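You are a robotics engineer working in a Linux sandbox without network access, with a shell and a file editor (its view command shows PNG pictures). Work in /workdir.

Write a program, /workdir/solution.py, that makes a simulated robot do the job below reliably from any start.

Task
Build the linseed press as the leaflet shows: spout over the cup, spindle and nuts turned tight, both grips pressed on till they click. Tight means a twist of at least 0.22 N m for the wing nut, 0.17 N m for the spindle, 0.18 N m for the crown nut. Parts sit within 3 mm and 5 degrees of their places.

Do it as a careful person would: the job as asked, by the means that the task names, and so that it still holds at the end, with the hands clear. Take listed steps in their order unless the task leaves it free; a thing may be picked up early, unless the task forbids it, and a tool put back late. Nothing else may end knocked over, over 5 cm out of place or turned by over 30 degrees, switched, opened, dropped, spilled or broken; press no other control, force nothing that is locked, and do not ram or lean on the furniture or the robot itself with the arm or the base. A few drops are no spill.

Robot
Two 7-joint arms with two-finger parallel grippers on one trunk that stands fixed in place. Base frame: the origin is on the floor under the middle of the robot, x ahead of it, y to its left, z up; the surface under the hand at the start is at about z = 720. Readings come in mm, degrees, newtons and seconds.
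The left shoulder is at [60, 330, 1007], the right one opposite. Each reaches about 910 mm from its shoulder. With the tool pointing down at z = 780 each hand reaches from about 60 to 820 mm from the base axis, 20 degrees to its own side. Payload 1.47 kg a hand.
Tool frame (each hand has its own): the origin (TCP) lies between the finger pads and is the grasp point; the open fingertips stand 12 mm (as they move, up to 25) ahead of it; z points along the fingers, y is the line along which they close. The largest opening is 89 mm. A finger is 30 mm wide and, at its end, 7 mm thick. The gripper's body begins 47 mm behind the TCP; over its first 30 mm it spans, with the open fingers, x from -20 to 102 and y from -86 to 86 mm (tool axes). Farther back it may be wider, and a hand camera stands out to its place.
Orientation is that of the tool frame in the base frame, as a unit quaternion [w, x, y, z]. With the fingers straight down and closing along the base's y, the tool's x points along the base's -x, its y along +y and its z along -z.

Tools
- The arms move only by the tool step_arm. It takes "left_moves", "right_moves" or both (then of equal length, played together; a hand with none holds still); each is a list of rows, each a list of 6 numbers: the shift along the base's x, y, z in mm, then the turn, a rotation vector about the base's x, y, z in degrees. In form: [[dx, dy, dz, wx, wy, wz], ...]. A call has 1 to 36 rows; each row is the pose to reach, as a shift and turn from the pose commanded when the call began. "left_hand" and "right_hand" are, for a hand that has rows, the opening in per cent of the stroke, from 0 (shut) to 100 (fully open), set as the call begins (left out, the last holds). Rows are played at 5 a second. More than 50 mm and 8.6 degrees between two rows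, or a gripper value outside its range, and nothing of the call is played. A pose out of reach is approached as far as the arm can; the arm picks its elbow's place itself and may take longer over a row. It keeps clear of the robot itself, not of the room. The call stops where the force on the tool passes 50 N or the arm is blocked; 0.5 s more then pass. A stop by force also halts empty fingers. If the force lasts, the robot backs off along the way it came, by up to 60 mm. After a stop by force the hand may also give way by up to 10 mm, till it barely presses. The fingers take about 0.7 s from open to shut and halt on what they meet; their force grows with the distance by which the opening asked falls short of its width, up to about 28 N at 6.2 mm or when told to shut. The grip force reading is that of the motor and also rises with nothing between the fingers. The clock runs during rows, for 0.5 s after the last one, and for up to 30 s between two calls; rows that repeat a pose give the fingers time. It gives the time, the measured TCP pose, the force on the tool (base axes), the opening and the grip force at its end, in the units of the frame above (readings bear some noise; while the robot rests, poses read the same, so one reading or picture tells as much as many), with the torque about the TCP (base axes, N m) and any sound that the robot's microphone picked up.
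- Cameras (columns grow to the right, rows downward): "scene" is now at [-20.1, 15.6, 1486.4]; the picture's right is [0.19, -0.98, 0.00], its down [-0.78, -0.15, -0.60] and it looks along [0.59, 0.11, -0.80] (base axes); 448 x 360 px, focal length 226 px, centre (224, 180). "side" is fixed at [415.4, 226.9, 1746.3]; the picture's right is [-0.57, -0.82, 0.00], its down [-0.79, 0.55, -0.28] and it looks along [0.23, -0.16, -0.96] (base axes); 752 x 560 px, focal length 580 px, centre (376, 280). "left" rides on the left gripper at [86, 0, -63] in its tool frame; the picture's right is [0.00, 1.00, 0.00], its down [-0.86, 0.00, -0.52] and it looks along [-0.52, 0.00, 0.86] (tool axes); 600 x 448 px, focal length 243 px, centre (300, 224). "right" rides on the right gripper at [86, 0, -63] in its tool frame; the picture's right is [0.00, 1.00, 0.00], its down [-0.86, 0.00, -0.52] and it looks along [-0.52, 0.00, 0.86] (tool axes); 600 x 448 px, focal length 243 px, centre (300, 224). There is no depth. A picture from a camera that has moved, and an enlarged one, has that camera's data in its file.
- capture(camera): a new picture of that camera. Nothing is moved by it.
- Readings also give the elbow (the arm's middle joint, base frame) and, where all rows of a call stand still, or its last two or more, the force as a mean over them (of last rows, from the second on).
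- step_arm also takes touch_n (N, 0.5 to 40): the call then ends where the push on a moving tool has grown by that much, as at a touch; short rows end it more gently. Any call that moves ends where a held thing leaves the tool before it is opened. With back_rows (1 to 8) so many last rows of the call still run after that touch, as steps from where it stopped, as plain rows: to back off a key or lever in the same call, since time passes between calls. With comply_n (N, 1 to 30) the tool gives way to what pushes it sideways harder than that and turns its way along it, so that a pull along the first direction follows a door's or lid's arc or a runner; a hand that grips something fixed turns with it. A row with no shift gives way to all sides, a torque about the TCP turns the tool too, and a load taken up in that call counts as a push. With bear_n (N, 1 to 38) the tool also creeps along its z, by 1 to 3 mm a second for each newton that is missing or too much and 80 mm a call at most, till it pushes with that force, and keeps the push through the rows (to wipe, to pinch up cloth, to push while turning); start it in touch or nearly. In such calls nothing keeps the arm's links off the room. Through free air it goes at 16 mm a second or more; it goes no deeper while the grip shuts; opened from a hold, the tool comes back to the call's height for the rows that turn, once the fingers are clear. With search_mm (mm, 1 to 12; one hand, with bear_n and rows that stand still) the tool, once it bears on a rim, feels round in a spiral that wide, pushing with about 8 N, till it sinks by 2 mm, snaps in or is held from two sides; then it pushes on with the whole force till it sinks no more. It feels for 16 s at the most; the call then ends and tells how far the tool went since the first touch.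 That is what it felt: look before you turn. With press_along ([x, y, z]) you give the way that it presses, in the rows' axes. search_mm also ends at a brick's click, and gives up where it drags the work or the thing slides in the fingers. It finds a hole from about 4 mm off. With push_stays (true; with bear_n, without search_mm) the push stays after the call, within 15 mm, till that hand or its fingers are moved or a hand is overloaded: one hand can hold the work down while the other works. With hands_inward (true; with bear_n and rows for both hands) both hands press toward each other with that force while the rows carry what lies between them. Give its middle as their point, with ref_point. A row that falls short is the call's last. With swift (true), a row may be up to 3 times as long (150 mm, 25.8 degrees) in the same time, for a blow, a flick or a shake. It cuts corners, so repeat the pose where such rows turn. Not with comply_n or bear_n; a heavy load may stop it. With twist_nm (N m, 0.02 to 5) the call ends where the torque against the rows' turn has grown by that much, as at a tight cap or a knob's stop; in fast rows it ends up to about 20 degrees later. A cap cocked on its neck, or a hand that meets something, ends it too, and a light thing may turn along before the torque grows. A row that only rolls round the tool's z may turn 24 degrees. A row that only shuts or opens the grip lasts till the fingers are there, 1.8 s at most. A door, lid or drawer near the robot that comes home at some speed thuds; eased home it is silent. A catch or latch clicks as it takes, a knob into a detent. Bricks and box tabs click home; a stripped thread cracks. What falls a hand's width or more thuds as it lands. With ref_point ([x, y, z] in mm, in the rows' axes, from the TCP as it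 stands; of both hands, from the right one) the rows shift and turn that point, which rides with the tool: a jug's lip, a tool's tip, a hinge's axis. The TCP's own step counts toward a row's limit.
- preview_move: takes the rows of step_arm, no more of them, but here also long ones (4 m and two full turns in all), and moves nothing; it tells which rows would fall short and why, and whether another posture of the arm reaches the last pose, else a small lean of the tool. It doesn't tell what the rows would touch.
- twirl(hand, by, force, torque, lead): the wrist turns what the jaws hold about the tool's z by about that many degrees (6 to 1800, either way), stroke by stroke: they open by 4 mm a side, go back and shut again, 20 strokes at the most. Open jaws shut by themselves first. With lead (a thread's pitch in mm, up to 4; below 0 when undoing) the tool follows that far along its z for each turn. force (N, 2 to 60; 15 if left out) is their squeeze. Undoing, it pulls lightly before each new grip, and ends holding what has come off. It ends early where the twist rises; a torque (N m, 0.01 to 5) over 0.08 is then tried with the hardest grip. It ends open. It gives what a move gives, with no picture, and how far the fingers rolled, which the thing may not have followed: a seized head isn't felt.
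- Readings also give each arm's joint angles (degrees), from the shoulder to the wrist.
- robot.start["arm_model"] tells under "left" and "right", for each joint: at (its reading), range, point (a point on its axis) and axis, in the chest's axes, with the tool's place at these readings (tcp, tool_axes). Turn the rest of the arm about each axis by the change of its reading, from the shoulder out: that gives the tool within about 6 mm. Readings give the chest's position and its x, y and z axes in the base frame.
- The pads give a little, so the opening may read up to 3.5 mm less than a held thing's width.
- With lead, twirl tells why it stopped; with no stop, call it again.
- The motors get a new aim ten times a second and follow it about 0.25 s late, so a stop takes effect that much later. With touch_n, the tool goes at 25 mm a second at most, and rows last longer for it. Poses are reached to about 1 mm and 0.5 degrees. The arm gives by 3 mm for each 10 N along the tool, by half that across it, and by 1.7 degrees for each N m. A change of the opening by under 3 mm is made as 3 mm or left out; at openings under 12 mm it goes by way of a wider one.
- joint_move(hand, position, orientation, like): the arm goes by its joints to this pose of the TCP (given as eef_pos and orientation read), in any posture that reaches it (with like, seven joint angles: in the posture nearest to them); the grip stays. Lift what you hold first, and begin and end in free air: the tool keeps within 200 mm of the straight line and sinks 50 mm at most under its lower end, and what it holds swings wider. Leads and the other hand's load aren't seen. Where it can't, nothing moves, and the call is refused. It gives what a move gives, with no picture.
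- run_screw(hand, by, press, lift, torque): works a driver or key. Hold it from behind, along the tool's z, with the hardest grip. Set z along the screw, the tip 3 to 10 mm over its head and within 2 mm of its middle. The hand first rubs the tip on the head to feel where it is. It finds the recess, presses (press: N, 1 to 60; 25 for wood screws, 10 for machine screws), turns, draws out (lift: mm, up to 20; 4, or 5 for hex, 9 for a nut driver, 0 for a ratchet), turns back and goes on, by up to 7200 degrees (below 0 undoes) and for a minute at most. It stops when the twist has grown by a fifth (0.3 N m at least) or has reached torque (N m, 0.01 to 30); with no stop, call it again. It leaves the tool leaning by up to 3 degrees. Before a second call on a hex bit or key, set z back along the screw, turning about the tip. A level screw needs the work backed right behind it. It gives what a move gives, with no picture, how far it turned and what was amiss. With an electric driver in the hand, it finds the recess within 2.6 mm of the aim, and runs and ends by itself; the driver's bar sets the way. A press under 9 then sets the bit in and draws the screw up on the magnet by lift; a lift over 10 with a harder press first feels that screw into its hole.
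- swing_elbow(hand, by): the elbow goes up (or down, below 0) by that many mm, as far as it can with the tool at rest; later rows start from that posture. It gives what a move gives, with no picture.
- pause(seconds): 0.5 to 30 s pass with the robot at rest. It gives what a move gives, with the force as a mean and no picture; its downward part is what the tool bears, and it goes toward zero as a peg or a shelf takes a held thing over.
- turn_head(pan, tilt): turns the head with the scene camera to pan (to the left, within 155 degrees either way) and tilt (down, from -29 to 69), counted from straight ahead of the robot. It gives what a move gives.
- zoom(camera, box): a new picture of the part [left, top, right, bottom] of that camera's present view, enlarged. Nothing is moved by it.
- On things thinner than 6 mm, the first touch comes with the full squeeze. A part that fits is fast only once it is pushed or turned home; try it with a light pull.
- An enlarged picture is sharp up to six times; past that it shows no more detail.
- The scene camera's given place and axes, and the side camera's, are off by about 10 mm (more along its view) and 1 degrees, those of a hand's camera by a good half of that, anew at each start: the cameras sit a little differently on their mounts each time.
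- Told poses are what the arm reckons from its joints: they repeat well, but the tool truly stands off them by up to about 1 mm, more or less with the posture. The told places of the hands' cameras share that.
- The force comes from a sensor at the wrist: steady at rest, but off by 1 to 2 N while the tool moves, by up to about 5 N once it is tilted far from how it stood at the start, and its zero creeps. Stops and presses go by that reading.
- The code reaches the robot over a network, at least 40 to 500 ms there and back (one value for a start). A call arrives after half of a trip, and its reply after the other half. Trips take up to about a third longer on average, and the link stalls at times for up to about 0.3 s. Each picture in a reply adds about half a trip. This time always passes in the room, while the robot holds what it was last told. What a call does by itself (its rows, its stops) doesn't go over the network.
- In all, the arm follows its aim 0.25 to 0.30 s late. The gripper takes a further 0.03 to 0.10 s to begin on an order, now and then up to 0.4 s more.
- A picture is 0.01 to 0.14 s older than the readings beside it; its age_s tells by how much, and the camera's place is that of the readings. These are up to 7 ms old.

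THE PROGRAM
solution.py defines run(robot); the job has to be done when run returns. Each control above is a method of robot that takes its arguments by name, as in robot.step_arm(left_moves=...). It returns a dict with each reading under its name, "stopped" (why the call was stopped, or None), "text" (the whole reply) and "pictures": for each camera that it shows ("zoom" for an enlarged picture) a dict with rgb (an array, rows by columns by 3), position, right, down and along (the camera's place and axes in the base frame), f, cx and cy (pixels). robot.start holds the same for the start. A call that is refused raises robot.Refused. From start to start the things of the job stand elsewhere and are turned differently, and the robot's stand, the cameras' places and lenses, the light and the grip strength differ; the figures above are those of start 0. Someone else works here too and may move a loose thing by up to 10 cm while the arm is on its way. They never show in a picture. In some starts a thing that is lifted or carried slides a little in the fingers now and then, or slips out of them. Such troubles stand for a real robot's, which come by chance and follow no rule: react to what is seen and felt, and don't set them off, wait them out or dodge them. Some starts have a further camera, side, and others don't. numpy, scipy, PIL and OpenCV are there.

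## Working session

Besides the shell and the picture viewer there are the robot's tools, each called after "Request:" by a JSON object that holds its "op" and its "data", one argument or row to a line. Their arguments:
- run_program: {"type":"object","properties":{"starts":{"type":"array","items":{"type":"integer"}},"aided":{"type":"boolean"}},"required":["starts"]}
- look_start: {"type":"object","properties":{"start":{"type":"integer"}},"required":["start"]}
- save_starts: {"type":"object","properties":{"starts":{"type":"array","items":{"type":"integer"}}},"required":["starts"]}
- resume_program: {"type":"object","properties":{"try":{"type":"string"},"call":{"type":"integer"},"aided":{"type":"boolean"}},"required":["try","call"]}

Start 0 reads:
t: 0.0
left_eef_pos: [416.4, 202.5, 1077.5]
left_orientation: [0.0, 0.0, 1.0, 0.0]
left_contact_force: [0.0, 0.0, 0.0]
left_moment: [0.0, 0.0, 0.0]
left_gripper_width: 88.8
left_gripper_force: 0.0
left_joint angles: [37.8, -20.2, -14.8, 118.2, -5.1, 81.4, -155.4]
left_elbow: [26.2, 372.9, 1300.1]
right_eef_pos: [412.9, -208.7, 1071.5]
right_orientation: [0.0, -0.001, 1.0, 0.001]
right_contact_force: [0.0, 0.0, 0.0]
right_moment: [0.0, 0.0, 0.0]
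right_gripper_width: 88.8
right_gripper_force: 0.2
right_joint angles: [79.5, -32.9, -45.4, 119.1, -22.8, 85.6, -139.2]
right_elbow: [73.0, -463.0, 1273.0]
chest position: [0.0, -0.2, 1006.9]
chest axes: [[1.0, 0.0004, 0.0], [-0.0004, 1.0, 0.0], [0.0, 0.0, 1.0]]
head pan, tilt: [10.7, 52.8]
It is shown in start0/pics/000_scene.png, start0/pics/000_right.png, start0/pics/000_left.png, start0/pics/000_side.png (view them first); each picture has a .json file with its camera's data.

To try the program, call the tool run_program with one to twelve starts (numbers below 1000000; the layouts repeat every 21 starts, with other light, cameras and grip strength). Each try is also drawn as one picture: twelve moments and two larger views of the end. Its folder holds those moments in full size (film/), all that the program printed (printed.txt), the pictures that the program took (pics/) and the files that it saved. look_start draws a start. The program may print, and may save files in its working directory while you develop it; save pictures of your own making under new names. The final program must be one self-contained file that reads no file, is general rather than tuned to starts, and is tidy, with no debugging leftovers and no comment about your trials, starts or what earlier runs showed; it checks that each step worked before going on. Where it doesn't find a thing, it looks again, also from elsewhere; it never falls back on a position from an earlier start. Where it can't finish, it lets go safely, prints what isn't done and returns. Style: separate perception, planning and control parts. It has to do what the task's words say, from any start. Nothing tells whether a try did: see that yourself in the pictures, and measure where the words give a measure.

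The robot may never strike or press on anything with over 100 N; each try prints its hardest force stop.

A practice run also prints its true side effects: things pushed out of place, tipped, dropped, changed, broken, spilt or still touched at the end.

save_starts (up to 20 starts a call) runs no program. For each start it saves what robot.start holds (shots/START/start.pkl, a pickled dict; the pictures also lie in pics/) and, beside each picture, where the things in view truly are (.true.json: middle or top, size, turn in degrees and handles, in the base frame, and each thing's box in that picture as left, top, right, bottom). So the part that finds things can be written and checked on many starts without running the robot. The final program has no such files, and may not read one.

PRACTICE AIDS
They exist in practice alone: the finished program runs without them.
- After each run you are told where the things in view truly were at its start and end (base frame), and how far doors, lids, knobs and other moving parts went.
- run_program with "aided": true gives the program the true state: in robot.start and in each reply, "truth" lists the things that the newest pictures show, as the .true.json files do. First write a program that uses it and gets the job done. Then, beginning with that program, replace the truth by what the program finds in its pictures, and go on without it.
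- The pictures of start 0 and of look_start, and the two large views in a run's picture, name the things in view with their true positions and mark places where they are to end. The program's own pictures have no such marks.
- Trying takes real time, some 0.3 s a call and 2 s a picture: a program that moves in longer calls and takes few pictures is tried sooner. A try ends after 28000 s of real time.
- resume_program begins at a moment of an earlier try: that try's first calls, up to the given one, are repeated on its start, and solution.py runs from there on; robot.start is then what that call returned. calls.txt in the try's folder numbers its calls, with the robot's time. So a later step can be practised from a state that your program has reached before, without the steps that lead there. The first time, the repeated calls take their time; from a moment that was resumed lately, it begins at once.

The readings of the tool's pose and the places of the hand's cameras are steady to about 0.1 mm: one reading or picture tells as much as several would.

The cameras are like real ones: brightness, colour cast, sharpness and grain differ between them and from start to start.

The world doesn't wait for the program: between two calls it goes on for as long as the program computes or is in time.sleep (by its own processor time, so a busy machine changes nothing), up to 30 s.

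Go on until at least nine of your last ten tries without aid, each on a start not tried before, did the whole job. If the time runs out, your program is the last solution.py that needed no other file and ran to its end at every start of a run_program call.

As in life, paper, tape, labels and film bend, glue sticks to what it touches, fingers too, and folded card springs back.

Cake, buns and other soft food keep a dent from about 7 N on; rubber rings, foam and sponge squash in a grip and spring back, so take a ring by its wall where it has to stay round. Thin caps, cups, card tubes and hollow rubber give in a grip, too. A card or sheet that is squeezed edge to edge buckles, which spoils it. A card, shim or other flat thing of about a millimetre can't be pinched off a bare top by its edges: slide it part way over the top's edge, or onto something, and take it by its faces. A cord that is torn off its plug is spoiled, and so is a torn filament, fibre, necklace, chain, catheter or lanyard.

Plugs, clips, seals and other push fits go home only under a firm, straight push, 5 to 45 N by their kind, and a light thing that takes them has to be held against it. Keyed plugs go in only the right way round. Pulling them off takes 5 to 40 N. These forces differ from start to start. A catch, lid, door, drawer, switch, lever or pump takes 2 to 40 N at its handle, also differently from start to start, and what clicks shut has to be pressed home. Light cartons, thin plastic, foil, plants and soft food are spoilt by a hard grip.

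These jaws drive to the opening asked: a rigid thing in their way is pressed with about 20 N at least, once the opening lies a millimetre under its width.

```bash
cd /workdir; ls -laR . | head -50; cat start0/pics/*.json; nproc; free -g; python3 -V
```

```text
.:
total 16
drwxr-xr-x  4 agent agent 4096 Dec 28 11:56 .
drwxr-xr-x 22 root  root  4096 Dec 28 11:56 ..
drwxr-xr-x  2 agent agent 4096 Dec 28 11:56 pics
drwxr-xr-x  3 agent agent 4096 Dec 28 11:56 start0

./pics:
total 8
drwxr-xr-x 2 agent agent 4096 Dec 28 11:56 .
drwxr-xr-x 4 agent agent 4096 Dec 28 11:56 ..

./start0:
total 12
drwxr-xr-x 3 agent agent 4096 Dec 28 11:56 .
drwxr-xr-x 4 agent agent 4096 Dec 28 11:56 ..
drwxr-xr-x 2 agent agent 4096 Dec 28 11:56 pics

./start0/pics:
total 1652
drwxr-xr-x 2 agent agent   4096 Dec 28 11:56 .
drwxr-xr-x 3 agent agent   4096 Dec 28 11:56 ..
-rw-r--r-- 1 agent agent    194 Jan  1  1970 000_left.json
-rw-r--r-- 1 agent agent 392761 Jan  1  1970 000_left.png
-rw-r--r-- 1 agent agent    195 Jan  1  1970 000_right.json
-rw-r--r-- 1 agent agent 363685 Jan  1  1970 000_right.png
-rw-r--r-- 1 agent agent    195 Jan  1  1970 000_scene.json
-rw-r--r-- 1 agent agent 244727 Jan  1  1970 000_scene.png
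-rw-r--r-- 1 agent agent    196 Jan  1  1970 000_side.json
-rw-r--r-- 1 agent agent 661857 Jan  1  1970 000_side.png
{"position": [330.5, 202.1, 1140.9], "right": [-0.0007, 1.0, -0.0009], "down": [0.8556, 0.001, 0.5176], "along": [0.5176, -0.0005, -0.8556], "f": 242.9, "cx": 300.0, "cy": 224.0, "age_s": 0.113}{"position": [328.3, -208.3, 1134.9], "right": [-0.0008, 1.0, -0.0001], "down": [0.8555, 0.0007, 0.5177], "along": [0.5177, 0.0004, -0.8555], "f": 242.9, "cx": 300.0, "cy": 224.0, "age_s": 0.126}{"position": [-20.1, 15.6, 1486.4], "right": [0.1866, -0.9824, 0.0], "down": [-0.7829, -0.1487, -0.6041], "along": [0.5935, 0.1127, -0.7969], "f": 226.5, "cx": 224.0, "cy": 180.0, "age_s": 0.126}{"position": [415.4, 226.9, 1746.3], "right": [-0.5732, -0.8194, 0.0], "down": [-0.7871, 0.5506, -0.278], "along": [0.2278, -0.1594, -0.9606], "f": 580.3, "cx": 376.0, "cy": 280.0, "age_s": 0.111}2
               total        used        free      shared  buff/cache   available
Mem:               3           0           3           0           0           3
Swap:              0           0           0
Python 3.13.15
```

View /workdir/start0/pics/000_scene.png

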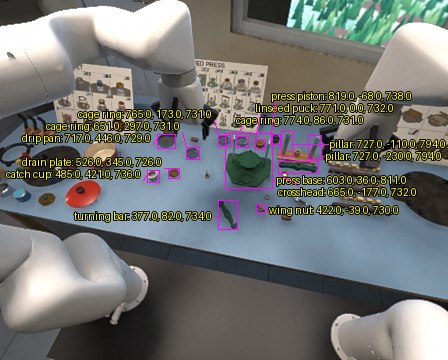

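View /workdir/start0/pics/000_side.png

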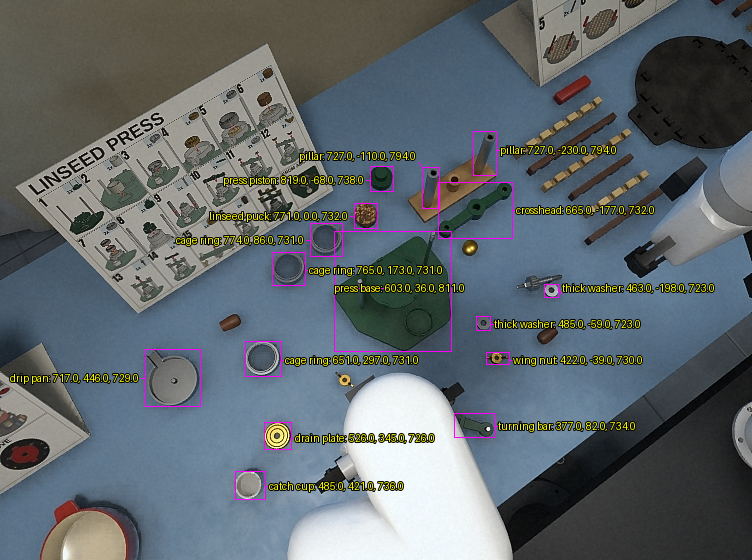

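View /workdir/start0/pics/000_left.png

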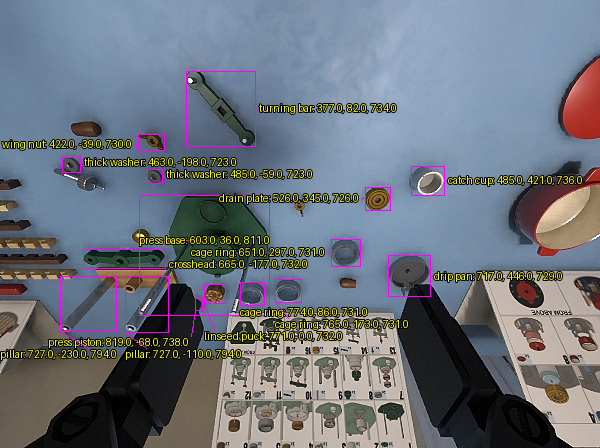

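View /workdir/start0/pics/000_right.png

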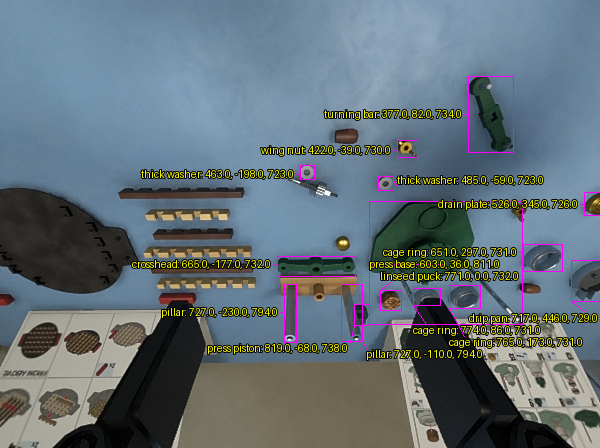

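Request:
{"op": "save_starts", "data": {
  "starts": [0,1,2,3,4,5,6,7,8,9,10,11,12,13,14,15,16,17,18,19]
}}

```text
shots/0: start.pkl, pics/000_scene.true.json, pics/000_right.true.json, pics/000_left.true.json, pics/000_side.true.json
shots/1: start.pkl, pics/000_scene.true.json, pics/000_right.true.json, pics/000_left.true.json, pics/000_side.true.json
shots/2: start.pkl, pics/000_scene.true.json, pics/000_right.true.json, pics/000_left.true.json, pics/000_side.true.json
shots/3: start.pkl, pics/000_scene.true.json, pics/000_right.true.json, pics/000_left.true.json, pics/000_side.true.json
shots/4: start.pkl, pics/000_scene.true.json, pics/000_right.true.json, pics/000_left.true.json, pics/000_side.true.json
shots/5: start.pkl, pics/000_scene.true.json, pics/000_right.true.json, pics/000_left.true.json, pics/000_side.true.json
shots/6: start.pkl, pics/000_scene.true.json, pics/000_right.true.json, pics/000_left.true.json, pics/000_side.true.json
shots/7: start.pkl, pics/000_scene.true.json, pics/000_right.true.json, pics/000_left.true.json, pics/000_side.true.json
shots/8: start.pkl, pics/000_scene.true.json, pics/000_right.true.json, pics/000_left.true.json, pics/000_side.true.json
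shots/9: start.pkl, pics/000_scene.true.json, pics/000_right.true.json, pics/000_left.true.json, pics/000_side.true.json
shots/10: start.pkl, pics/000_scene.true.json, pics/000_right.true.json, pics/000_left.true.json, pics/000_side.true.json
shots/11: start.pkl, pics/000_scene.true.json, pics/000_right.true.json, pics/000_left.true.json, pics/000_side.true.json
shots/12: start.pkl, pics/000_scene.true.json, pics/000_right.true.json, pics/000_left.true.json, pics/000_side.true.json
shots/13: start.pkl, pics/000_scene.true.json, pics/000_right.true.json, pics/000_left.true.json, pics/000_side.true.json
shots/14: start.pkl, pics/000_scene.true.json, pics/000_right.true.json, pics/000_left.true.json, pics/000_side.true.json
shots/15: start.pkl, pics/000_scene.true.json, pics/000_right.true.json, pics/000_left.true.json, pics/000_side.true.json
shots/16: start.pkl, pics/000_scene.true.json, pics/000_right.true.json, pics/000_left.true.json, pics/000_side.true.json
shots/17: start.pkl, pics/000_scene.true.json, pics/000_right.true.json, pics/000_left.true.json, pics/000_side.true.json
shots/18: start.pkl, pics/000_scene.true.json, pics/000_right.true.json, pics/000_left.true.json, pics/000_side.true.json
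shots/19: start.pkl, pics/000_scene.true.json, pics/000_right.true.json, pics/000_left.true.json, pics/000_side.true.json
```

Request:
{"op": "look_start", "data": {
  "start": 1
}}

```text
t: 0.0
left_eef_pos: [470.8, 252.3, 1022.1]
left_orientation: [0.001, 0.0, 1.0, 0.001]
left_contact_force: [0.0, 0.0, 0.0]
left_moment: [0.0, 0.0, 0.0]
left_gripper_width: 88.7
left_gripper_force: 0.1
left_joint angles: [86.6, -30.7, -62.1, 118.7, -27.7, 78.3, -145.8]
left_elbow: [99.0, 460.9, 1271.1]
right_eef_pos: [377.4, -103.5, 1065.9]
right_orientation: [0.0, -0.001, 1.0, 0.0]
right_contact_force: [0.0, 0.0, 0.0]
right_moment: [0.0, 0.0, 0.0]
right_gripper_width: 88.7
right_gripper_force: 0.1
right_joint angles: [48.7, -17.7, -11.1, 118.3, -3.4, 79.1, -141.4]
right_elbow: [40.9, -367.2, 1302.1]
chest position: [-0.0, 0.0, 1006.9]
chest axes: [[1.0, 0.0, 0.0], [0.0, 1.0, 0.0], [0.0, 0.0, 1.0]]
head pan, tilt: [5.4, 54.3]
pictures: runs/002_start1/pics/000_scene.png, runs/002_start1/pics/000_right.png, runs/002_start1/pics/000_left.png, runs/002_start1/pics/000_side.png
```

```bash
cd /workdir; ls shots/0 shots/0/pics; python3 -c "
import json
for c in ['side','left']:
    d=json.load(open('shots/0/pics/000_%s.true.json'%c))
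    print(type(d))
    for x in (d if isinstance(d,list) else d.items()): print(x)
"; python3 -c "
import pickle
d=pickle.load(open('shots/0/start.pkl','rb'))
for k,v in d.items():
    if k!='pictures': print(k,':',v)
print(d['pictures']['left'].keys())
"; pip list 2>/dev/null
```

```text
shots/0:
pics
start.pkl

shots/0/pics:
000_left.json
000_left.png
000_left.true.json
000_right.json
000_right.png
000_right.true.json
000_scene.json
000_scene.png
000_scene.true.json
000_side.json
000_side.png
000_side.true.json
<class 'dict'>
('time_s', 0.0)
('things', [{'name': 'press base', 'centre': [603.0, 36.0, 811.0], 'size': [196.0, 166.0, 182.0], 'yaw': -90.0, 'tilt': 0, 'foot_top_z': [720.0, 902.0], 'box': [334, 231, 451, 351]}, {'name': 'catch cup', 'centre': [485.0, 421.0, 736.0], 'size': [42.0, 42.0, 32.0], 'yaw': 159.0, 'tilt': 0, 'foot_top_z': [720.0, 752.0], 'box': [235, 471, 265, 499]}, {'name': 'drip pan', 'centre': [717.0, 446.0, 729.0], 'size': [84.0, 108.0, 18.0], 'yaw': 99.0, 'tilt': 0, 'foot_top_z': [720.0, 738.0], 'box': [145, 349, 200, 406]}, {'name': 'drain plate', 'centre': [526.0, 345.0, 726.0], 'size': [42.0, 42.0, 12.0], 'yaw': 82.0, 'tilt': 0, 'foot_top_z': [720.0, 732.0], 'box': [264, 422, 291, 449]}, {'name': 'cage ring', 'centre': [651.0, 297.0, 731.0], 'size': [57.0, 57.0, 22.0], 'yaw': -98.0, 'tilt': 0, 'foot_top_z': [720.0, 742.0], 'box': [245, 341, 281, 376]}, {'name': 'cage ring', 'centre': [774.0, 86.0, 731.0], 'size': [57.0, 57.0, 22.0], 'yaw': -46.0, 'tilt': 0, 'foot_top_z': [720.0, 742.0], 'box': [310, 223, 342, 256]}, {'name': 'cage ring', 'centre': [765.0, 173.0, 731.0], 'size': [57.0, 57.0, 22.0], 'yaw': -89.0, 'tilt': 0, 'foot_top_z': [720.0, 742.0], 'box': [272, 252, 305, 285]}, {'name': 'linseed puck', 'centre': [771.0, 0.0, 732.0], 'size':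 [42.0, 42.0, 24.0], 'yaw': -164.0, 'tilt': 0, 'foot_top_z': [720.0, 744.0], 'box': [354, 203, 377, 228]}, {'name': 'press piston', 'centre': [819.0, -68.0, 738.0], 'size': [44.0, 44.0, 36.0], 'yaw': 173.0, 'tilt': 0, 'foot_top_z': [720.0, 756.0], 'box': [370, 166, 393, 191]}, {'name': 'crosshead', 'centre': [665.0, -177.0, 732.0], 'size': [162.0, 33.0, 24.0], 'yaw': -90.0, 'tilt': 0, 'foot_top_z': [720.0, 744.0], 'box': [438, 182, 512, 238]}, {'name': 'pillar', 'centre': [727.0, -110.0, 794.0], 'size': [18.0, 18.0, 125.0], 'yaw': -90.0, 'tilt': 0, 'foot_top_z': [732.0, 857.0], 'box': [422, 167, 439, 208]}, {'name': 'thick washer', 'centre': [463.0, -198.0, 723.0], 'size': [22.0, 22.0, 6.0], 'yaw': 54.0, 'tilt': 0, 'foot_top_z': [720.0, 726.0], 'box': [544, 284, 558, 297]}, {'name': 'pillar', 'centre': [727.0, -230.0, 794.0], 'size': [18.0, 18.0, 125.0], 'yaw': -90.0, 'tilt': 0, 'foot_top_z': [732.0, 857.0], 'box': [473, 131, 496, 175]}, {'name': 'thick washer', 'centre': [485.0, -59.0, 723.0], 'size': [22.0, 22.0, 6.0], 'yaw': 74.0, 'tilt': 0, 'foot_top_z': [720.0, 726.0], 'box': [476, 316, 490, 330]}, {'name': 'turning bar', 'centre': [377.0, 82.0, 734.0], 'size': [128.0, 24.0, 28.0], 'yaw': 39.0, 'tilt': 0, 'foot_top_z': [720.0, 748.0], 'box': [454, 413, 494, 437]}, {'name': 'wing nut', 'centre': [422.0, -39.0, 730.0], 'size': [40.0, 18.0, 20.0], 'yaw': 55.0, 'tilt': 0, 'foot_top_z': [720.0, 740.0], 'box': [486, 352, 509, 364]}])
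<class 'dict'>
('time_s', 0.0)
('things', [{'name': 'press base', 'centre': [603.0, 36.0, 811.0], 'size': [196.0, 166.0, 182.0], 'yaw': -90.0, 'tilt': 0, 'foot_top_z': [720.0, 902.0], 'box': [139, 195, 269, 315]}, {'name': 'catch cup', 'centre': [485.0, 421.0, 736.0], 'size': [42.0, 42.0, 32.0], 'yaw': 159.0, 'tilt': 0, 'foot_top_z': [720.0, 752.0], 'box': [411, 166, 444, 195]}, {'name': 'drip pan', 'centre': [717.0, 446.0, 729.0], 'size': [84.0, 108.0, 18.0], 'yaw': 99.0, 'tilt': 0, 'foot_top_z': [720.0, 738.0], 'box': [388, 255, 430, 296]}, {'name': 'drain plate', 'centre': [526.0, 345.0, 726.0], 'size': [42.0, 42.0, 12.0], 'yaw': 82.0, 'tilt': 0, 'foot_top_z': [720.0, 732.0], 'box': [365, 187, 390, 210]}, {'name': 'cage ring', 'centre': [651.0, 297.0, 731.0], 'size': [57.0, 57.0, 22.0], 'yaw': -98.0, 'tilt': 0, 'foot_top_z': [720.0, 742.0], 'box': [331, 239, 360, 266]}, {'name': 'cage ring', 'centre': [774.0, 86.0, 731.0], 'size': [57.0, 57.0, 22.0], 'yaw': -46.0, 'tilt': 0, 'foot_top_z': [720.0, 742.0], 'box': [240, 282, 264, 305]}, {'name': 'cage ring', 'centre': [765.0, 173.0, 731.0], 'size': [57.0, 57.0, 22.0], 'yaw': -89.0, 'tilt': 0, 'foot_top_z': [720.0, 742.0], 'box': [275, 279, 301, 302]}, {'name': 'linseed puck', 'centre': [771.0, 0.0, 732.0], 'size': [42.0, 42.0, 24.0], 'yaw': -164.0, 'tilt': 0, 'foot_top_z': [720.0, 744.0], 'box': [204, 284, 225, 303]}, {'name': 'press piston', 'centre': [819.0, -68.0, 738.0], 'size': [44.0, 44.0, 36.0], 'yaw': 173.0, 'tilt': 0, 'foot_top_z': [720.0, 756.0], 'box': [195, 298, 202, 310]}, {'name': 'crosshead', 'centre': [665.0, -177.0, 732.0], 'size': [162.0, 33.0, 24.0], 'yaw': -90.0, 'tilt': 0, 'foot_top_z': [720.0, 744.0], 'box': [83, 249, 165, 268]}, {'name': 'pillar', 'centre': [727.0, -110.0, 794.0], 'size': [18.0, 18.0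, 125.0], 'yaw': -90.0, 'tilt': 0, 'foot_top_z': [732.0, 857.0], 'box': [125, 276, 168, 332]}, {'name': 'thick washer', 'centre': [463.0, -198.0, 723.0], 'size': [22.0, 22.0, 6.0], 'yaw': 54.0, 'tilt': 0, 'foot_top_z': [720.0, 726.0], 'box': [62, 157, 80, 172]}, {'name': 'pillar', 'centre': [727.0, -230.0, 794.0], 'size': [18.0, 18.0, 125.0], 'yaw': -90.0, 'tilt': 0, 'foot_top_z': [732.0, 857.0], 'box': [60, 276, 116, 331]}, {'name': 'thick washer', 'centre': [485.0, -59.0, 723.0], 'size': [22.0, 22.0, 6.0], 'yaw': 74.0, 'tilt': 0, 'foot_top_z': [720.0, 726.0], 'box': [147, 169, 162, 183]}, {'name': 'turning bar', 'centre': [377.0, 82.0, 734.0], 'size': [128.0, 24.0, 28.0], 'yaw': 39.0, 'tilt': 0, 'foot_top_z': [720.0, 748.0], 'box': [186, 71, 255, 146]}, {'name': 'wing nut', 'centre': [422.0, -39.0, 730.0], 'size': [40.0, 18.0, 20.0], 'yaw': 55.0, 'tilt': 0, 'foot_top_z': [720.0, 740.0], 'box': [138, 134, 164, 150]}])
stopped : None
text : t: 0.0
left_eef_pos: [416.4, 202.5, 1077.5]
left_orientation: [0.0, 0.0, 1.0, 0.0]
left_contact_force: [0.0, 0.0, 0.0]
left_moment: [0.0, 0.0, 0.0]
left_gripper_width: 88.8
left_gripper_force: 0.0
left_joint angles: [37.8, -20.2, -14.8, 118.2, -5.1, 81.4, -155.4]
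left_elbow: [26.2, 372.9, 1300.1]
right_eef_pos: [412.9, -208.7, 1071.5]
right_orientation: [0.0, -0.001, 1.0, 0.001]
right_contact_force: [0.0, 0.0, 0.0]
right_moment: [0.0, 0.0, 0.0]
right_gripper_width: 88.8
right_gripper_force: 0.2
right_joint angles: [79.5, -32.9, -45.4, 119.1, -22.8, 85.6, -139.2]
right_elbow: [73.0, -463.0, 1273.0]
chest position: [0.0, -0.2, 1006.9]
chest axes: [[1.0, 0.0004, 0.0], [-0.0004, 1.0, 0.0], [0.0, 0.0, 1.0]]
head pan, tilt: [10.7, 52.8]
t : 0.0
left_eef_pos : [416.4, 202.5, 1077.5]
left_orientation : [0.0, 0.0, 1.0, 0.0]
left_contact_force : [0.0, 0.0, 0.0]
left_moment : [0.0, 0.0, 0.0]
left_gripper_width : 88.8
left_gripper_force : 0.0
left_joint angles : [37.8, -20.2, -14.8, 118.2, -5.1, 81.4, -155.4]
left_elbow : [26.2, 372.9, 1300.1]
right_eef_pos : [412.9, -208.7, 1071.5]
right_orientation : [0.0, -0.001, 1.0, 0.001]
right_contact_force : [0.0, 0.0, 0.0]
right_moment : [0.0, 0.0, 0.0]
right_gripper_width : 88.8
right_gripper_force : 0.2
right_joint angles : [79.5, -32.9, -45.4, 119.1, -22.8, 85.6, -139.2]
right_elbow : [73.0, -463.0, 1273.0]
chest position : [0.0, -0.2, 1006.9]
chest axes : [[1.0, 0.0004, 0.0], [-0.0004, 1.0, 0.0], [0.0, 0.0, 1.0]]
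head pan, tilt : [10.7, 52.8]
arm_model : {'left': {'at': [37.78, -20.16, -14.81, 118.21, -5.13, 81.39, -155.37], 'range': [[-175.0, 175.0], [-116.0, 118.0], [-175.0, 175.0], [-3.0, 181.0], [-175.0, 175.0], [-95.0, 178.0], [-175.0, 175.0]], 'point': [[60.0, 330.0, 0.0], [60.0, 330.0, 0.0], [-19.8, 391.9, 275.0], [26.1, 373.3, 292.5], [347.3, 233.7, 317.5], [347.3, 233.7, 317.5], [416.4, 202.1, 220.4]], 'axis': [[0.0, 0.0, -1.0], [0.6126, 0.7904, 0.0], [0.2724, -0.2111, -0.9387], [0.4026, 0.9111, -0.0881], [-0.8989, 0.4117, 0.1501], [0.4165, 0.9091, 0.0004], [0.0001, -0.0005, 1.0]], 'slides': [False, False, False, False, False, False, False], 'tcp': [416.4, 202.2, 70.6], 'tool_axes': [[-1.0, -0.0003, 0.0001], [-0.0003, 1.0, 0.0005], [-0.0001, 0.0005, -1.0]]}, 'right': {'at': [79.46, -32.94, -45.4, 119.14, -22.78, 85.65, -139.17], 'range': [[-175.0, 175.0], [-116.0, 118.0], [-175.0, 175.0], [-3.0, 181.0], [-175.0, 175.0], [-95.0, 178.0], [-175.0, 175.0]], 'point': [[60.0, -330.0, 0.0], [60.0, -330.0, 0.0], [30.8, -486.6, 245.9], [73.3, -463.0, 265.9], [355.2, -258.8, 311.4], [355.2, -258.8, 311.4], [412.7, -208.9, 214.4]], 'axis': [[0.0, 0.0, 1.0], [-0.9831, 0.183, 0.0], [-0.0995, -0.5346, 0.8392], [-0.581, 0.7159, 0.3871], [0.754, 0.6526, -0.0752], [-0.6544, 0.7562, 0.001], [-0.0002, 0.0012, -1.0]], 'slides': [False, False, False, False, False, False, False], 'tcp': [412.7, -208.8, 64.7], 'tool_axes': [[-1.0, -0.0007, 0.0002], [-0.0007, 1.0, 0.0012], [-0.0002, 0.0012, -1.0]]}}
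dict_keys(['position', 'right', 'down', 'along', 'f', 'cx', 'cy', 'age_s', 'rgb'])
```

View /workdir/runs/002_start1/pics/000_side.png

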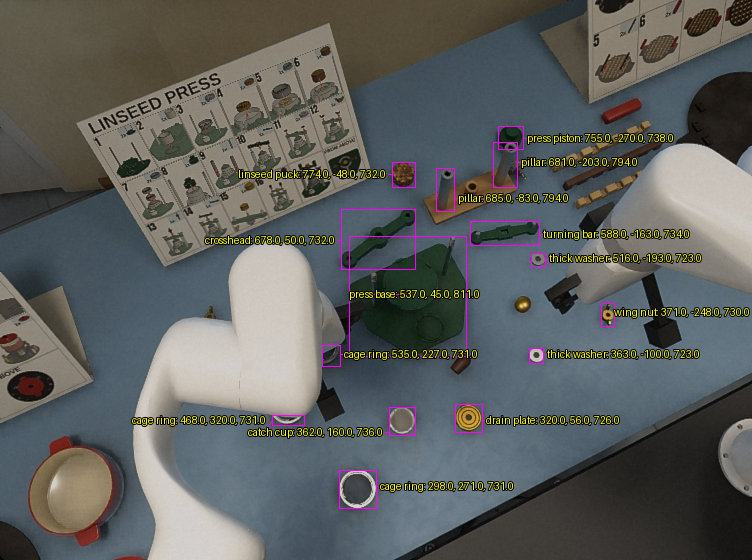

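```bash
cd /workdir; cat > solution.py <<'EOF'
import numpy as np
def run(robot):
    print(robot.start.get('truth'))
    for box in ([15,40,335,320],[20,150,130,260],[100,110,210,220],[180,50,310,170],[60,200,180,320],[150,150,270,270],[220,110,340,230],
                [320,220,460,360],[410,120,520,240],[470,260,580,370],[135,300,290,420],[320,350,380,410],[440,390,510,450]):
        r=robot.zoom(camera='side',box=box)
        p=r['pictures']['zoom']
        print(box,p['rgb'].shape,{k:v for k,v in p.items() if k!='rgb'})
    print(r['text'])
    print([ (t['name'],t['centre']) for t in r.get('truth',[])] if isinstance(r.get('truth'),list) else r.get('truth'))
EOF
```

```text
(no output)
```

Request:
{"op": "run_program", "data": {
  "starts": [0],
  "aided": true
}}

```text
start 0: the program ran to its end; ended at 1 s after 13 calls; force stops 0; side effects: none; picture: runs/003_start0/film.png
truly, at the start (base frame, mm): press base middle [603.0, 36.0, 811.0], turned -90.0 degrees; catch cup middle [485.0, 421.0, 736.0], turned 159.0 degrees; drip pan middle [717.0, 446.0, 729.0], turned 99.0 degrees; drain plate middle [526.0, 345.0, 726.0], turned 82.0 degrees; cage ring middle [651.0, 297.0, 731.0], turned -98.0 degrees; cage ring middle [774.0, 86.0, 731.0], turned -46.0 degrees; cage ring middle [765.0, 173.0, 731.0], turned -89.0 degrees; linseed puck middle [771.0, 0.0, 732.0], turned -164.0 degrees; press piston middle [819.0, -68.0, 738.0], turned 173.0 degrees; crosshead middle [665.0, -177.0, 732.0], turned -90.0 degrees; pillar middle [727.0, -110.0, 794.0], turned -90.0 degrees; thick washer middle [463.0, -198.0, 723.0], turned 54.0 degrees; pillar middle [727.0, -230.0, 794.0], turned -90.0 degrees; thick washer middle [485.0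, -59.0, 723.0], turned 74.0 degrees; turning bar middle [377.0, 82.0, 734.0], turned 39.0 degrees; wing nut middle [422.0, -39.0, 730.0], turned 55.0 degrees
truly, at the end (base frame, mm): press base middle [603.0, 36.0, 811.0], turned -90.0 degrees; catch cup middle [485.0, 421.0, 736.0], turned 159.0 degrees; drip pan middle [717.0, 446.0, 729.0], turned 99.0 degrees; drain plate middle [526.0, 345.0, 726.0], turned 82.0 degrees; cage ring middle [651.0, 297.0, 731.0], turned -98.0 degrees; cage ring middle [774.0, 86.0, 731.0], turned -46.0 degrees; cage ring middle [765.0, 173.0, 731.0], turned -89.0 degrees; linseed puck middle [771.0, 0.0, 732.0], turned -164.0 degrees; press piston middle [819.0, -68.0, 738.0], turned 173.0 degrees; crosshead middle [665.0, -177.0, 732.0], turned -90.0 degrees; pillar middle [727.0, -110.0, 794.0], turned -90.0 degrees; thick washer middle [463.0, -198.0, 723.0], turned 54.0 degrees; pillar middle [727.0, -230.0, 794.0], turned -90.0 degrees; thick washer middle [485.0, -59.0, 723.0], turned 74.0 degrees; turning bar middle [377.0, 82.0, 734.0], turned 39.0 degrees; wing nut middle [422.0, -39.0, 730.0], turned 55.0 degrees
.4,  226.9, 1746.3]), 'right': array([-0.5732, -0.8194,  0.    ]), 'down': array([-0.7871,  0.5506, -0.278 ]), 'along': array([ 0.2278, -0.1594, -0.9606]), 'f': 2708.3, 'cx': 824.0, 'cy': 793.3, 'age_s': 0.109}
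[320, 220, 460, 360] (560, 752, 3) {'position': array([ 415.4,  226.9, 1746.3]), 'right': array([-0.5732, -0.8194,  0.    ]), 'down': array([-0.7871,  0.5506, -0.278 ]), 'along': array([ 0.2278, -0.1594, -0.9606]), 'f': 2321.4, 'cx': 320.0, 'cy': 240.0, 'age_s': 0.122}
[410, 120, 520, 240] (560, 752, 3) {'position': array([ 415.4,  226.9, 1746.3]), 'right': array([-0.5732, -0.8194,  0.    ]), 'down': array([-0.7871,  0.5506, -0.278 ]), 'along': array([ 0.2278, -0.1594, -0.9606]), 'f': 2708.3, 'cx': -39.3, 'cy': 746.7, 'age_s': 0.112}
[470, 260, 580, 370] (560, 752, 3) {'position': array([ 415.4,  226.9, 1746.3]), 'right': array([-0.5732, -0.8194,  0.    ]), 'down': array([-0.7871,  0.5506, -0.278 ]), 'along': array([ 0.2278, -0.1594, -0.9606]), 'f': 2954.5, 'cx': -382.5, 'cy': 101.8, 'age_s': 0.112}
[135, 300, 290, 420] (560, 752, 3) {'position': array([ 415.4,  226.9, 1746.3]), 'right': array([-0.5732, -0.8194,  0.    ]), 'down': array([-0.7871,  0.5506, -0.278 ]), 'along': array([ 0.2278, -0.1594, -0.9606]), 'f': 2708.3, 'cx': 1139.0, 'cy': -93.3, 'age_s': 0.125}
[320, 350, 380, 410] (560, 752, 3) {'position': array([ 415.4,  226.9, 1746.3]), 'right': array([-0.5732, -0.8194,  0.    ]), 'down': array([-0.7871,  0.5506, -0.278 ]), 'along': array([ 0.2278, -0.1594, -0.9606]), 'f': 5416.5, 'cx': 618.7, 'cy': -653.3, 'age_s': 0.124}
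[440, 390, 510, 450] (560, 752, 3) {'position': array([ 415.4,  226.9, 1746.3]), 'right': array([-0.5732, -0.8194,  0.    ]), 'down': array([-0.7871,  0.5506, -0.278 ]), 'along': array([ 0.2278, -0.1594, -0.9606]), 'f': 5416.5, 'cx': -548.0, 'cy': -1026.7, 'age_s': 0.104}
9.33 times; it has an f, cx and cy of its own
[('press base', [603.0, 36.0, 811.0]), ('catch cup', [485.0, 421.0, 736.0]), ('drip pan', [717.0, 446.0, 729.0]), ('drain plate', [526.0, 345.0, 726.0]), ('cage ring', [651.0, 297.0, 731.0]), ('cage ring', [774.0, 86.0, 731.0]), ('cage ring', [765.0, 173.0, 731.0]), ('linseed puck', [771.0, 0.0, 732.0]), ('press piston', [819.0, -68.0, 738.0]), ('crosshead', [665.0, -177.0, 732.0]), ('pillar', [727.0, -110.0, 794.0]), ('thick washer', [463.0, -198.0, 723.0]), ('pillar', [727.0, -230.0, 794.0]), ('thick washer', [485.0, -59.0, 723.0]), ('turning bar', [377.0, 82.0, 734.0]), ('wing nut', [422.0, -39.0, 730.0])]
```

```bash
cd /workdir; ls runs/003_start0 runs/003_start0/pics; cat runs/003_start0/calls.txt; head -c 1500 runs/003_start0/printed.txt; python3 -c "
import scipy, cv2, numpy, PIL; print(scipy.__version__, cv2.__version__, numpy.__version__, PIL.__version__)"; which gcc g++ cc; python3 -c "import matplotlib" ; python3 -c "import torch"; python3 -c "import sklearn"; python3 -c "import numba"
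```

```text
runs/003_start0:
calls.txt
film
film.png
pics
printed.txt
solution.py

runs/003_start0/pics:
000_left.json
000_left.png
000_right.json
000_right.png
000_scene.json
000_scene.png
000_side.json
000_side.png
001_zoom.json
001_zoom.png
002_zoom.json
002_zoom.png
003_zoom.json
003_zoom.png
004_zoom.json
004_zoom.png
005_zoom.json
005_zoom.png
006_zoom.json
006_zoom.png
007_zoom.json
007_zoom.png
008_zoom.json
008_zoom.png
009_zoom.json
009_zoom.png
010_zoom.json
010_zoom.png
011_zoom.json
011_zoom.png
012_zoom.json
012_zoom.png
013_zoom.json
013_zoom.png
1 0.1 s zoom
2 0.2 s zoom
3 0.2 s zoom
4 0.3 s zoom
5 0.4 s zoom
6 0.5 s zoom
7 0.6 s zoom
8 0.7 s zoom
9 0.8 s zoom
10 0.9 s zoom
11 0.9 s zoom
12 1.1 s zoom
13 1.1 s zoom
[{'name': 'press base', 'centre': [603.0, 36.0, 811.0], 'size': [196.0, 166.0, 182.0], 'yaw': -90.0, 'tilt': 0, 'foot_top_z': [720.0, 902.0]}, {'name': 'catch cup', 'centre': [485.0, 421.0, 736.0], 'size': [42.0, 42.0, 32.0], 'yaw': 159.0, 'tilt': 0, 'foot_top_z': [720.0, 752.0]}, {'name': 'drip pan', 'centre': [717.0, 446.0, 729.0], 'size': [84.0, 108.0, 18.0], 'yaw': 99.0, 'tilt': 0, 'foot_top_z': [720.0, 738.0]}, {'name': 'drain plate', 'centre': [526.0, 345.0, 726.0], 'size': [42.0, 42.0, 12.0], 'yaw': 82.0, 'tilt': 0, 'foot_top_z': [720.0, 732.0]}, {'name': 'cage ring', 'centre': [651.0, 297.0, 731.0], 'size': [57.0, 57.0, 22.0], 'yaw': -98.0, 'tilt': 0, 'foot_top_z': [720.0, 742.0]}, {'name': 'cage ring', 'centre': [774.0, 86.0, 731.0], 'size': [57.0, 57.0, 22.0], 'yaw': -46.0, 'tilt': 0, 'foot_top_z': [720.0, 742.0]}, {'name': 'cage ring', 'centre': [765.0, 173.0, 731.0], 'size': [57.0, 57.0, 22.0], 'yaw': -89.0, 'tilt': 0, 'foot_top_z': [720.0, 742.0]}, {'name': 'linseed puck', 'centre': [771.0, 0.0, 732.0], 'size': [42.0, 42.0, 24.0],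 'yaw': -164.0, 'tilt': 0, 'foot_top_z': [720.0, 744.0]}, {'name': 'press piston', 'centre': [819.0, -68.0, 738.0], 'size': [44.0, 44.0, 36.0], 'yaw': 173.0, 'tilt': 0, 'foot_top_z': [720.0, 756.0]}, {'name': 'crosshead', 'centre': [665.0, -177.0, 732.0], 'size': [162.0, 33.0, 24.0], 'yaw': -90.0, 'tilt': 0, 'foot_top_z': [720.0, 744.0]}, {'name': 'pillar', 'centre': [727.0, -110.0, 794.0], 'size': [18.0, 18.0, 125.0], 'yaw': -90.0, 'til1.16.1 4.12.0 2.3.5 12.3.0which: no gcc in (/usr/local/sbin:/usr/local/bin:/usr/sbin:/usr/bin:/sbin:/bin)
which: no g++ in (/usr/local/sbin:/usr/local/bin:/usr/sbin:/usr/bin:/sbin:/bin)
which: no cc in (/usr/local/sbin:/usr/local/bin:/usr/sbin:/usr/bin:/sbin:/bin)
Traceback (most recent call last):
  File "<string>", line 1, in <module>
    import matplotlib
ModuleNotFoundError: No module named 'matplotlib'
Traceback (most recent call last):
  File "<string>", line 1, in <module>
    import torch
ModuleNotFoundError: No module named 'torch'
Traceback (most recent call last):
  File "<string>", line 1, in <module>
    import sklearn
ModuleNotFoundError: No module named 'sklearn'
Traceback (most recent call last):
  File "<string>", line 1, in <module>
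    import numba
ModuleNotFoundError: No module named 'numba'
```

View /workdir/runs/003_start0/pics/001_zoom.png

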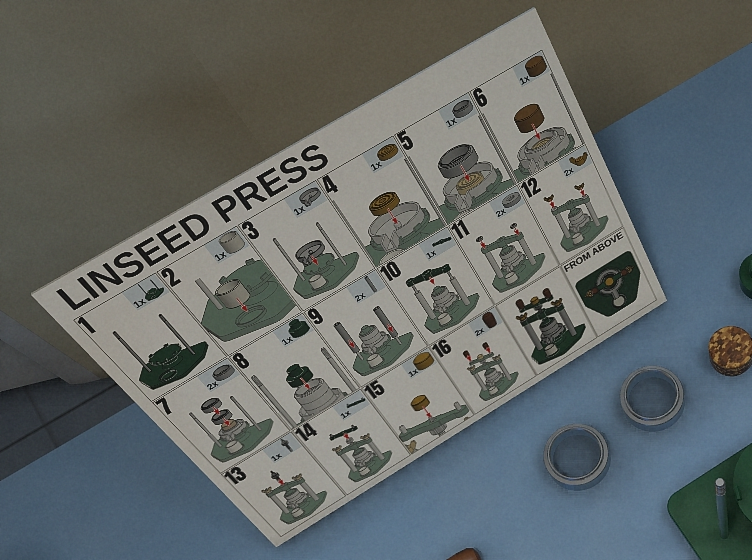

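View /workdir/runs/003_start0/pics/002_zoom.png

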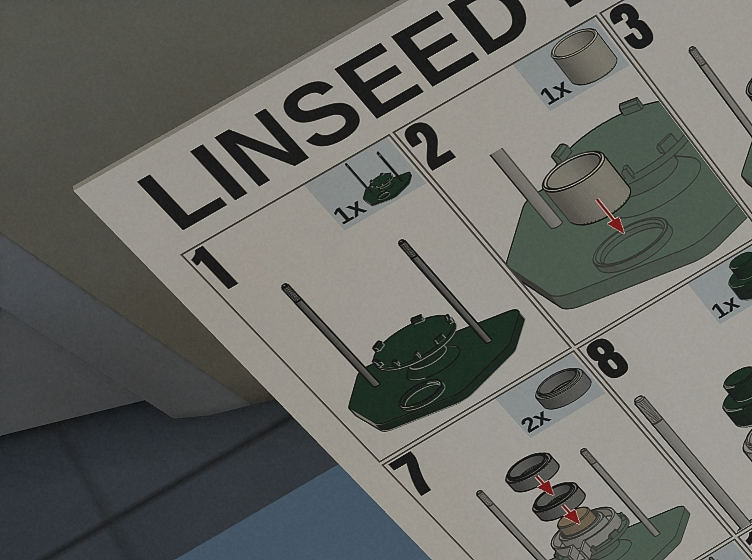

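View /workdir/runs/003_start0/pics/008_zoom.png

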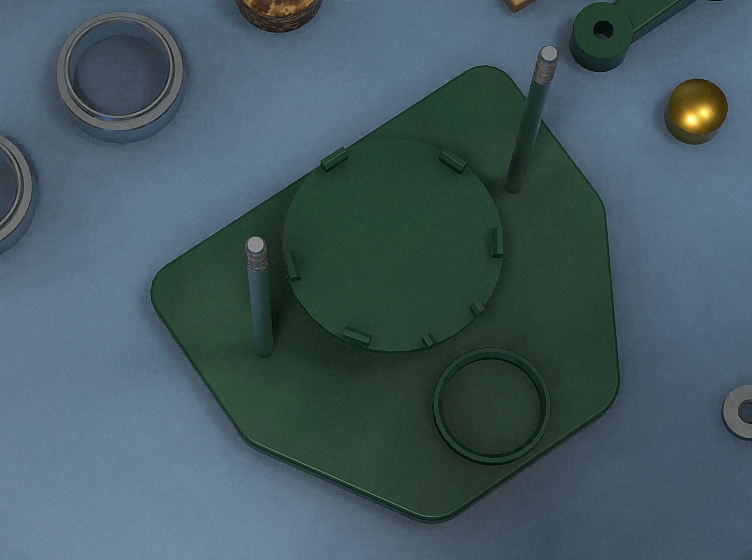

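View /workdir/runs/003_start0/pics/009_zoom.png

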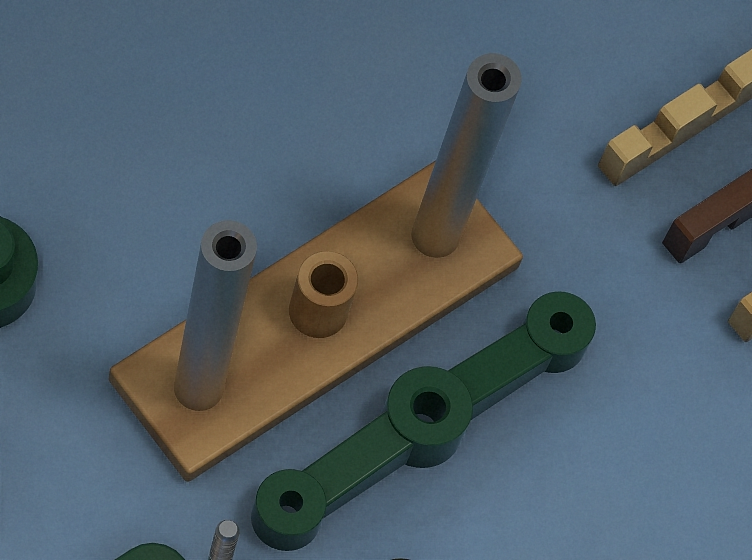

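View /workdir/runs/003_start0/pics/010_zoom.png

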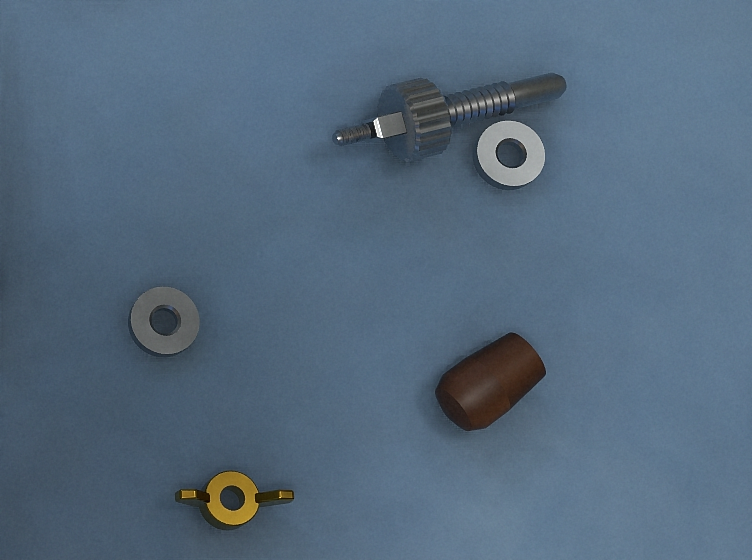

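View /workdir/runs/003_start0/film.png

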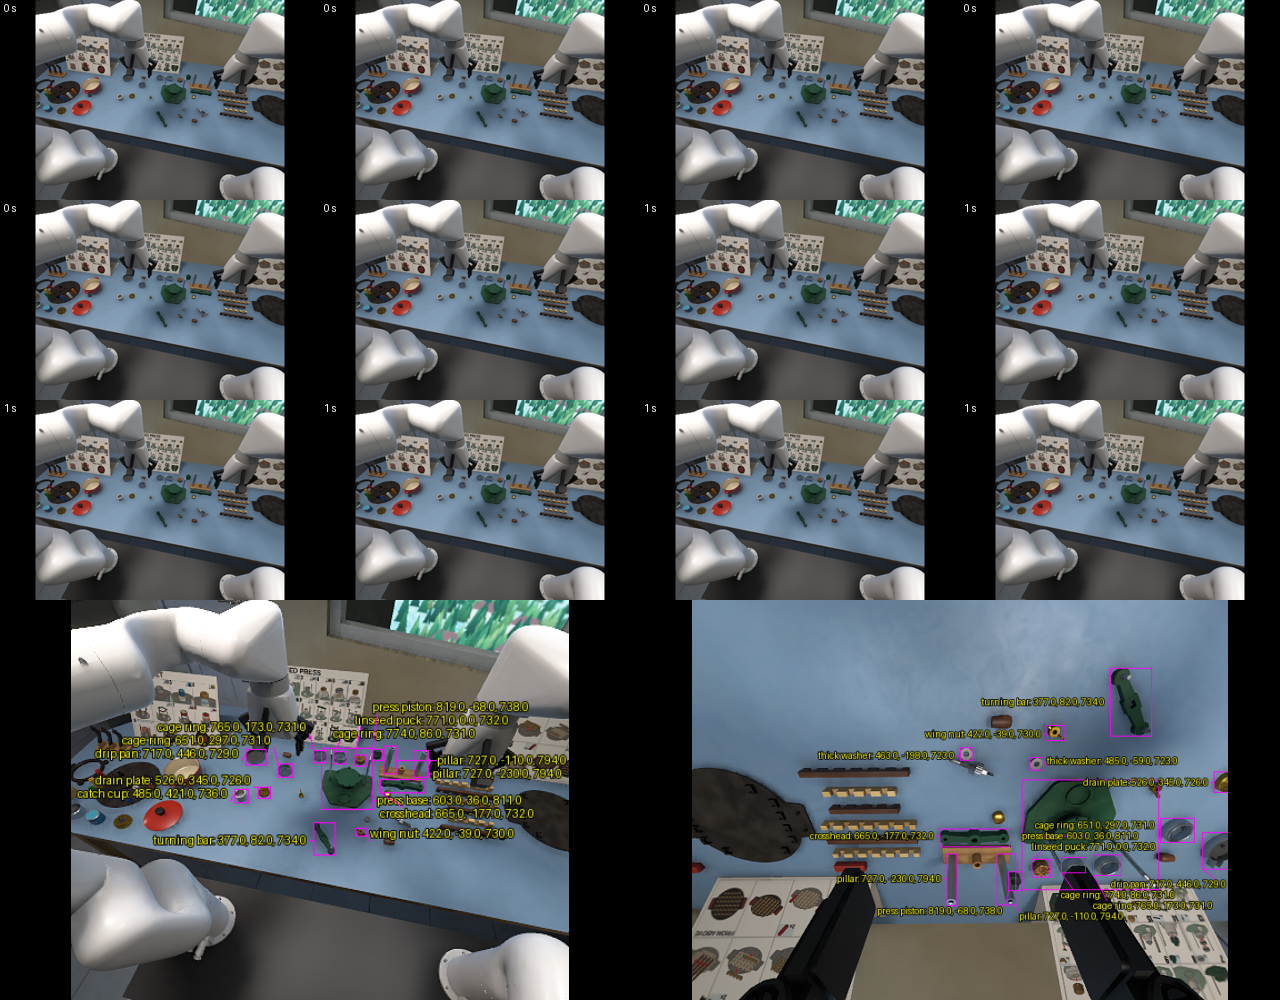

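```bash
cd /workdir; cat > solution.py <<'EOF'
import numpy as np, cv2
def run(robot):
    # leaflet corners in the side picture
    z=np.array([[32,291],[533,8],[667,299],[277,546]],float)
    r=robot.zoom(camera='side',box=[15,40,335,320]); p=r['pictures']['zoom']; s=robot.start['pictures']['side']
    c=(z-[p['cx'],p['cy']])/p['f']*s['f']+[s['cx'],s['cy']]
    W,H=3000,2000
    Hm=cv2.getPerspectiveTransform(np.float32([[0,0],[W,0],[W,H],[0,H]]),np.float32(c))
    out=np.zeros((H,W,3),np.uint8)
    for i in range(6):
      for j in range(3):
        x0,x1,y0,y1=i*500,(i+1)*500,200+j*600,200+(j+1)*600
        q=cv2.perspectiveTransform(np.float32([[[x0,y0],[x1,y0],[x1,y1],[x0,y1]]]),Hm)[0]
        b=[*(q.min(0)-2),*(q.max(0)+2)]
        p=robot.zoom(camera='side',box=[int(v) for v in b])['pictures']['zoom']
        k=p['f']/s['f']; A=np.array([[k,0,p['cx']-k*s['cx']],[0,k,p['cy']-k*s['cy']],[0,0,1]])
        w=cv2.warpPerspective(p['rgb'],A@Hm,(W,H),flags=cv2.WARP_INVERSE_MAP|cv2.INTER_CUBIC)
        out[y0:y1,x0:x1]=w[y0:y1,x0:x1]
    cv2.imwrite('leaflet.png',np.clip(out[...,::-1]*1.5,0,255).astype(np.uint8))
EOF
python3 - <<'EOF'
import cv2,numpy as np,pickle
ims=[]
for s in range(20):
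    d=pickle.load(open(f'shots/{s}/start.pkl','rb'))
    print(s,list(d['pictures']),d['left_eef_pos'],d['right_eef_pos'],[round(p['f']) for p in d['pictures'].values()])
    ims.append(d['pictures']['side']['rgb'][...,::-1])
for k in range(5):
    g=ims[k*4:k*4+4]
    cv2.imwrite(f'/tmp/m{k}.png',np.vstack([np.hstack(g[:2]),np.hstack(g[2:])]))
EOF
```

```text
0 ['scene', 'right', 'left', 'side'] [416.4, 202.5, 1077.5] [412.9, -208.7, 1071.5] [226, 243, 243, 580]
1 ['scene', 'right', 'left', 'side'] [470.8, 252.3, 1022.1] [377.4, -103.5, 1065.9] [176, 243, 243, 650]
2 ['scene', 'right', 'left', 'side'] [567.5, 243.0, 997.9] [608.6, -271.4, 997.1] [227, 243, 243, 615]
3 ['scene', 'right', 'left', 'side'] [445.1, 127.6, 1002.0] [382.0, -261.4, 1078.8] [190, 243, 243, 597]
4 ['scene', 'right', 'left', 'side'] [509.5, 100.9, 1015.3] [417.1, -257.7, 1078.8] [205, 243, 243, 550]
5 ['scene', 'right', 'left', 'side'] [462.9, 263.3, 976.9] [497.5, -246.5, 999.1] [190, 243, 243, 597]
6 ['scene', 'right', 'left', 'side'] [439.5, 145.6, 999.5] [469.5, -227.4, 1010.5] [189, 243, 243, 517]
7 ['scene', 'right', 'left', 'side'] [418.5, 197.8, 1079.0] [452.2, -97.6, 1006.3] [186, 243, 243, 533]
8 ['scene', 'right', 'left', 'side'] [404.7, 223.5, 1046.1] [454.7, -86.5, 989.9] [200, 243, 243, 652]
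9 ['scene', 'right', 'left', 'side'] [411.1, 213.8, 1023.9] [457.8, -67.1, 1024.9] [201, 243, 243, 580]
10 ['scene', 'right', 'left', 'side'] [448.5, 115.0, 1038.2] [467.0, -293.1, 1004.1] [219, 243, 243, 552]
11 ['scene', 'right', 'left', 'side'] [441.4, 140.2, 1017.1] [422.3, -188.6, 1035.3] [199, 243, 243, 749]
12 ['scene', 'right', 'left', 'side'] [499.4, -8.7, 1063.6] [447.4, -397.0, 1076.1] [171, 243, 243, 407]
13 ['scene', 'right', 'left', 'side'] [485.0, 223.7, 992.7] [586.1, -286.4, 985.2] [186, 243, 243, 566]
14 ['scene', 'right', 'left', 'side'] [496.7, 197.4, 983.8] [408.3, -218.1, 1039.9] [217, 243, 243, 769]
15 ['scene', 'right', 'left', 'side'] [433.5, 163.2, 1026.0] [480.6, -228.9, 992.5] [202, 243, 243, 557]
16 ['scene', 'right', 'left', 'side'] [478.0, 257.4, 981.1] [533.9, -240.4, 974.8] [199, 243, 243, 658]
17 ['scene', 'right', 'left', 'side'] [556.8, 171.9, 977.5] [404.5, -225.0, 1053.2] [210, 243, 243, 769]
18 ['scene', 'right', 'left', 'side'] [421.3, 190.7, 1015.0] [553.5, -245.6, 988.9] [209, 243, 243, 600]
19 ['scene', 'right', 'left', 'side'] [455.8, 79.6, 1048.0] [430.8, -315.2, 1051.7] [175, 243, 243, 555]
```

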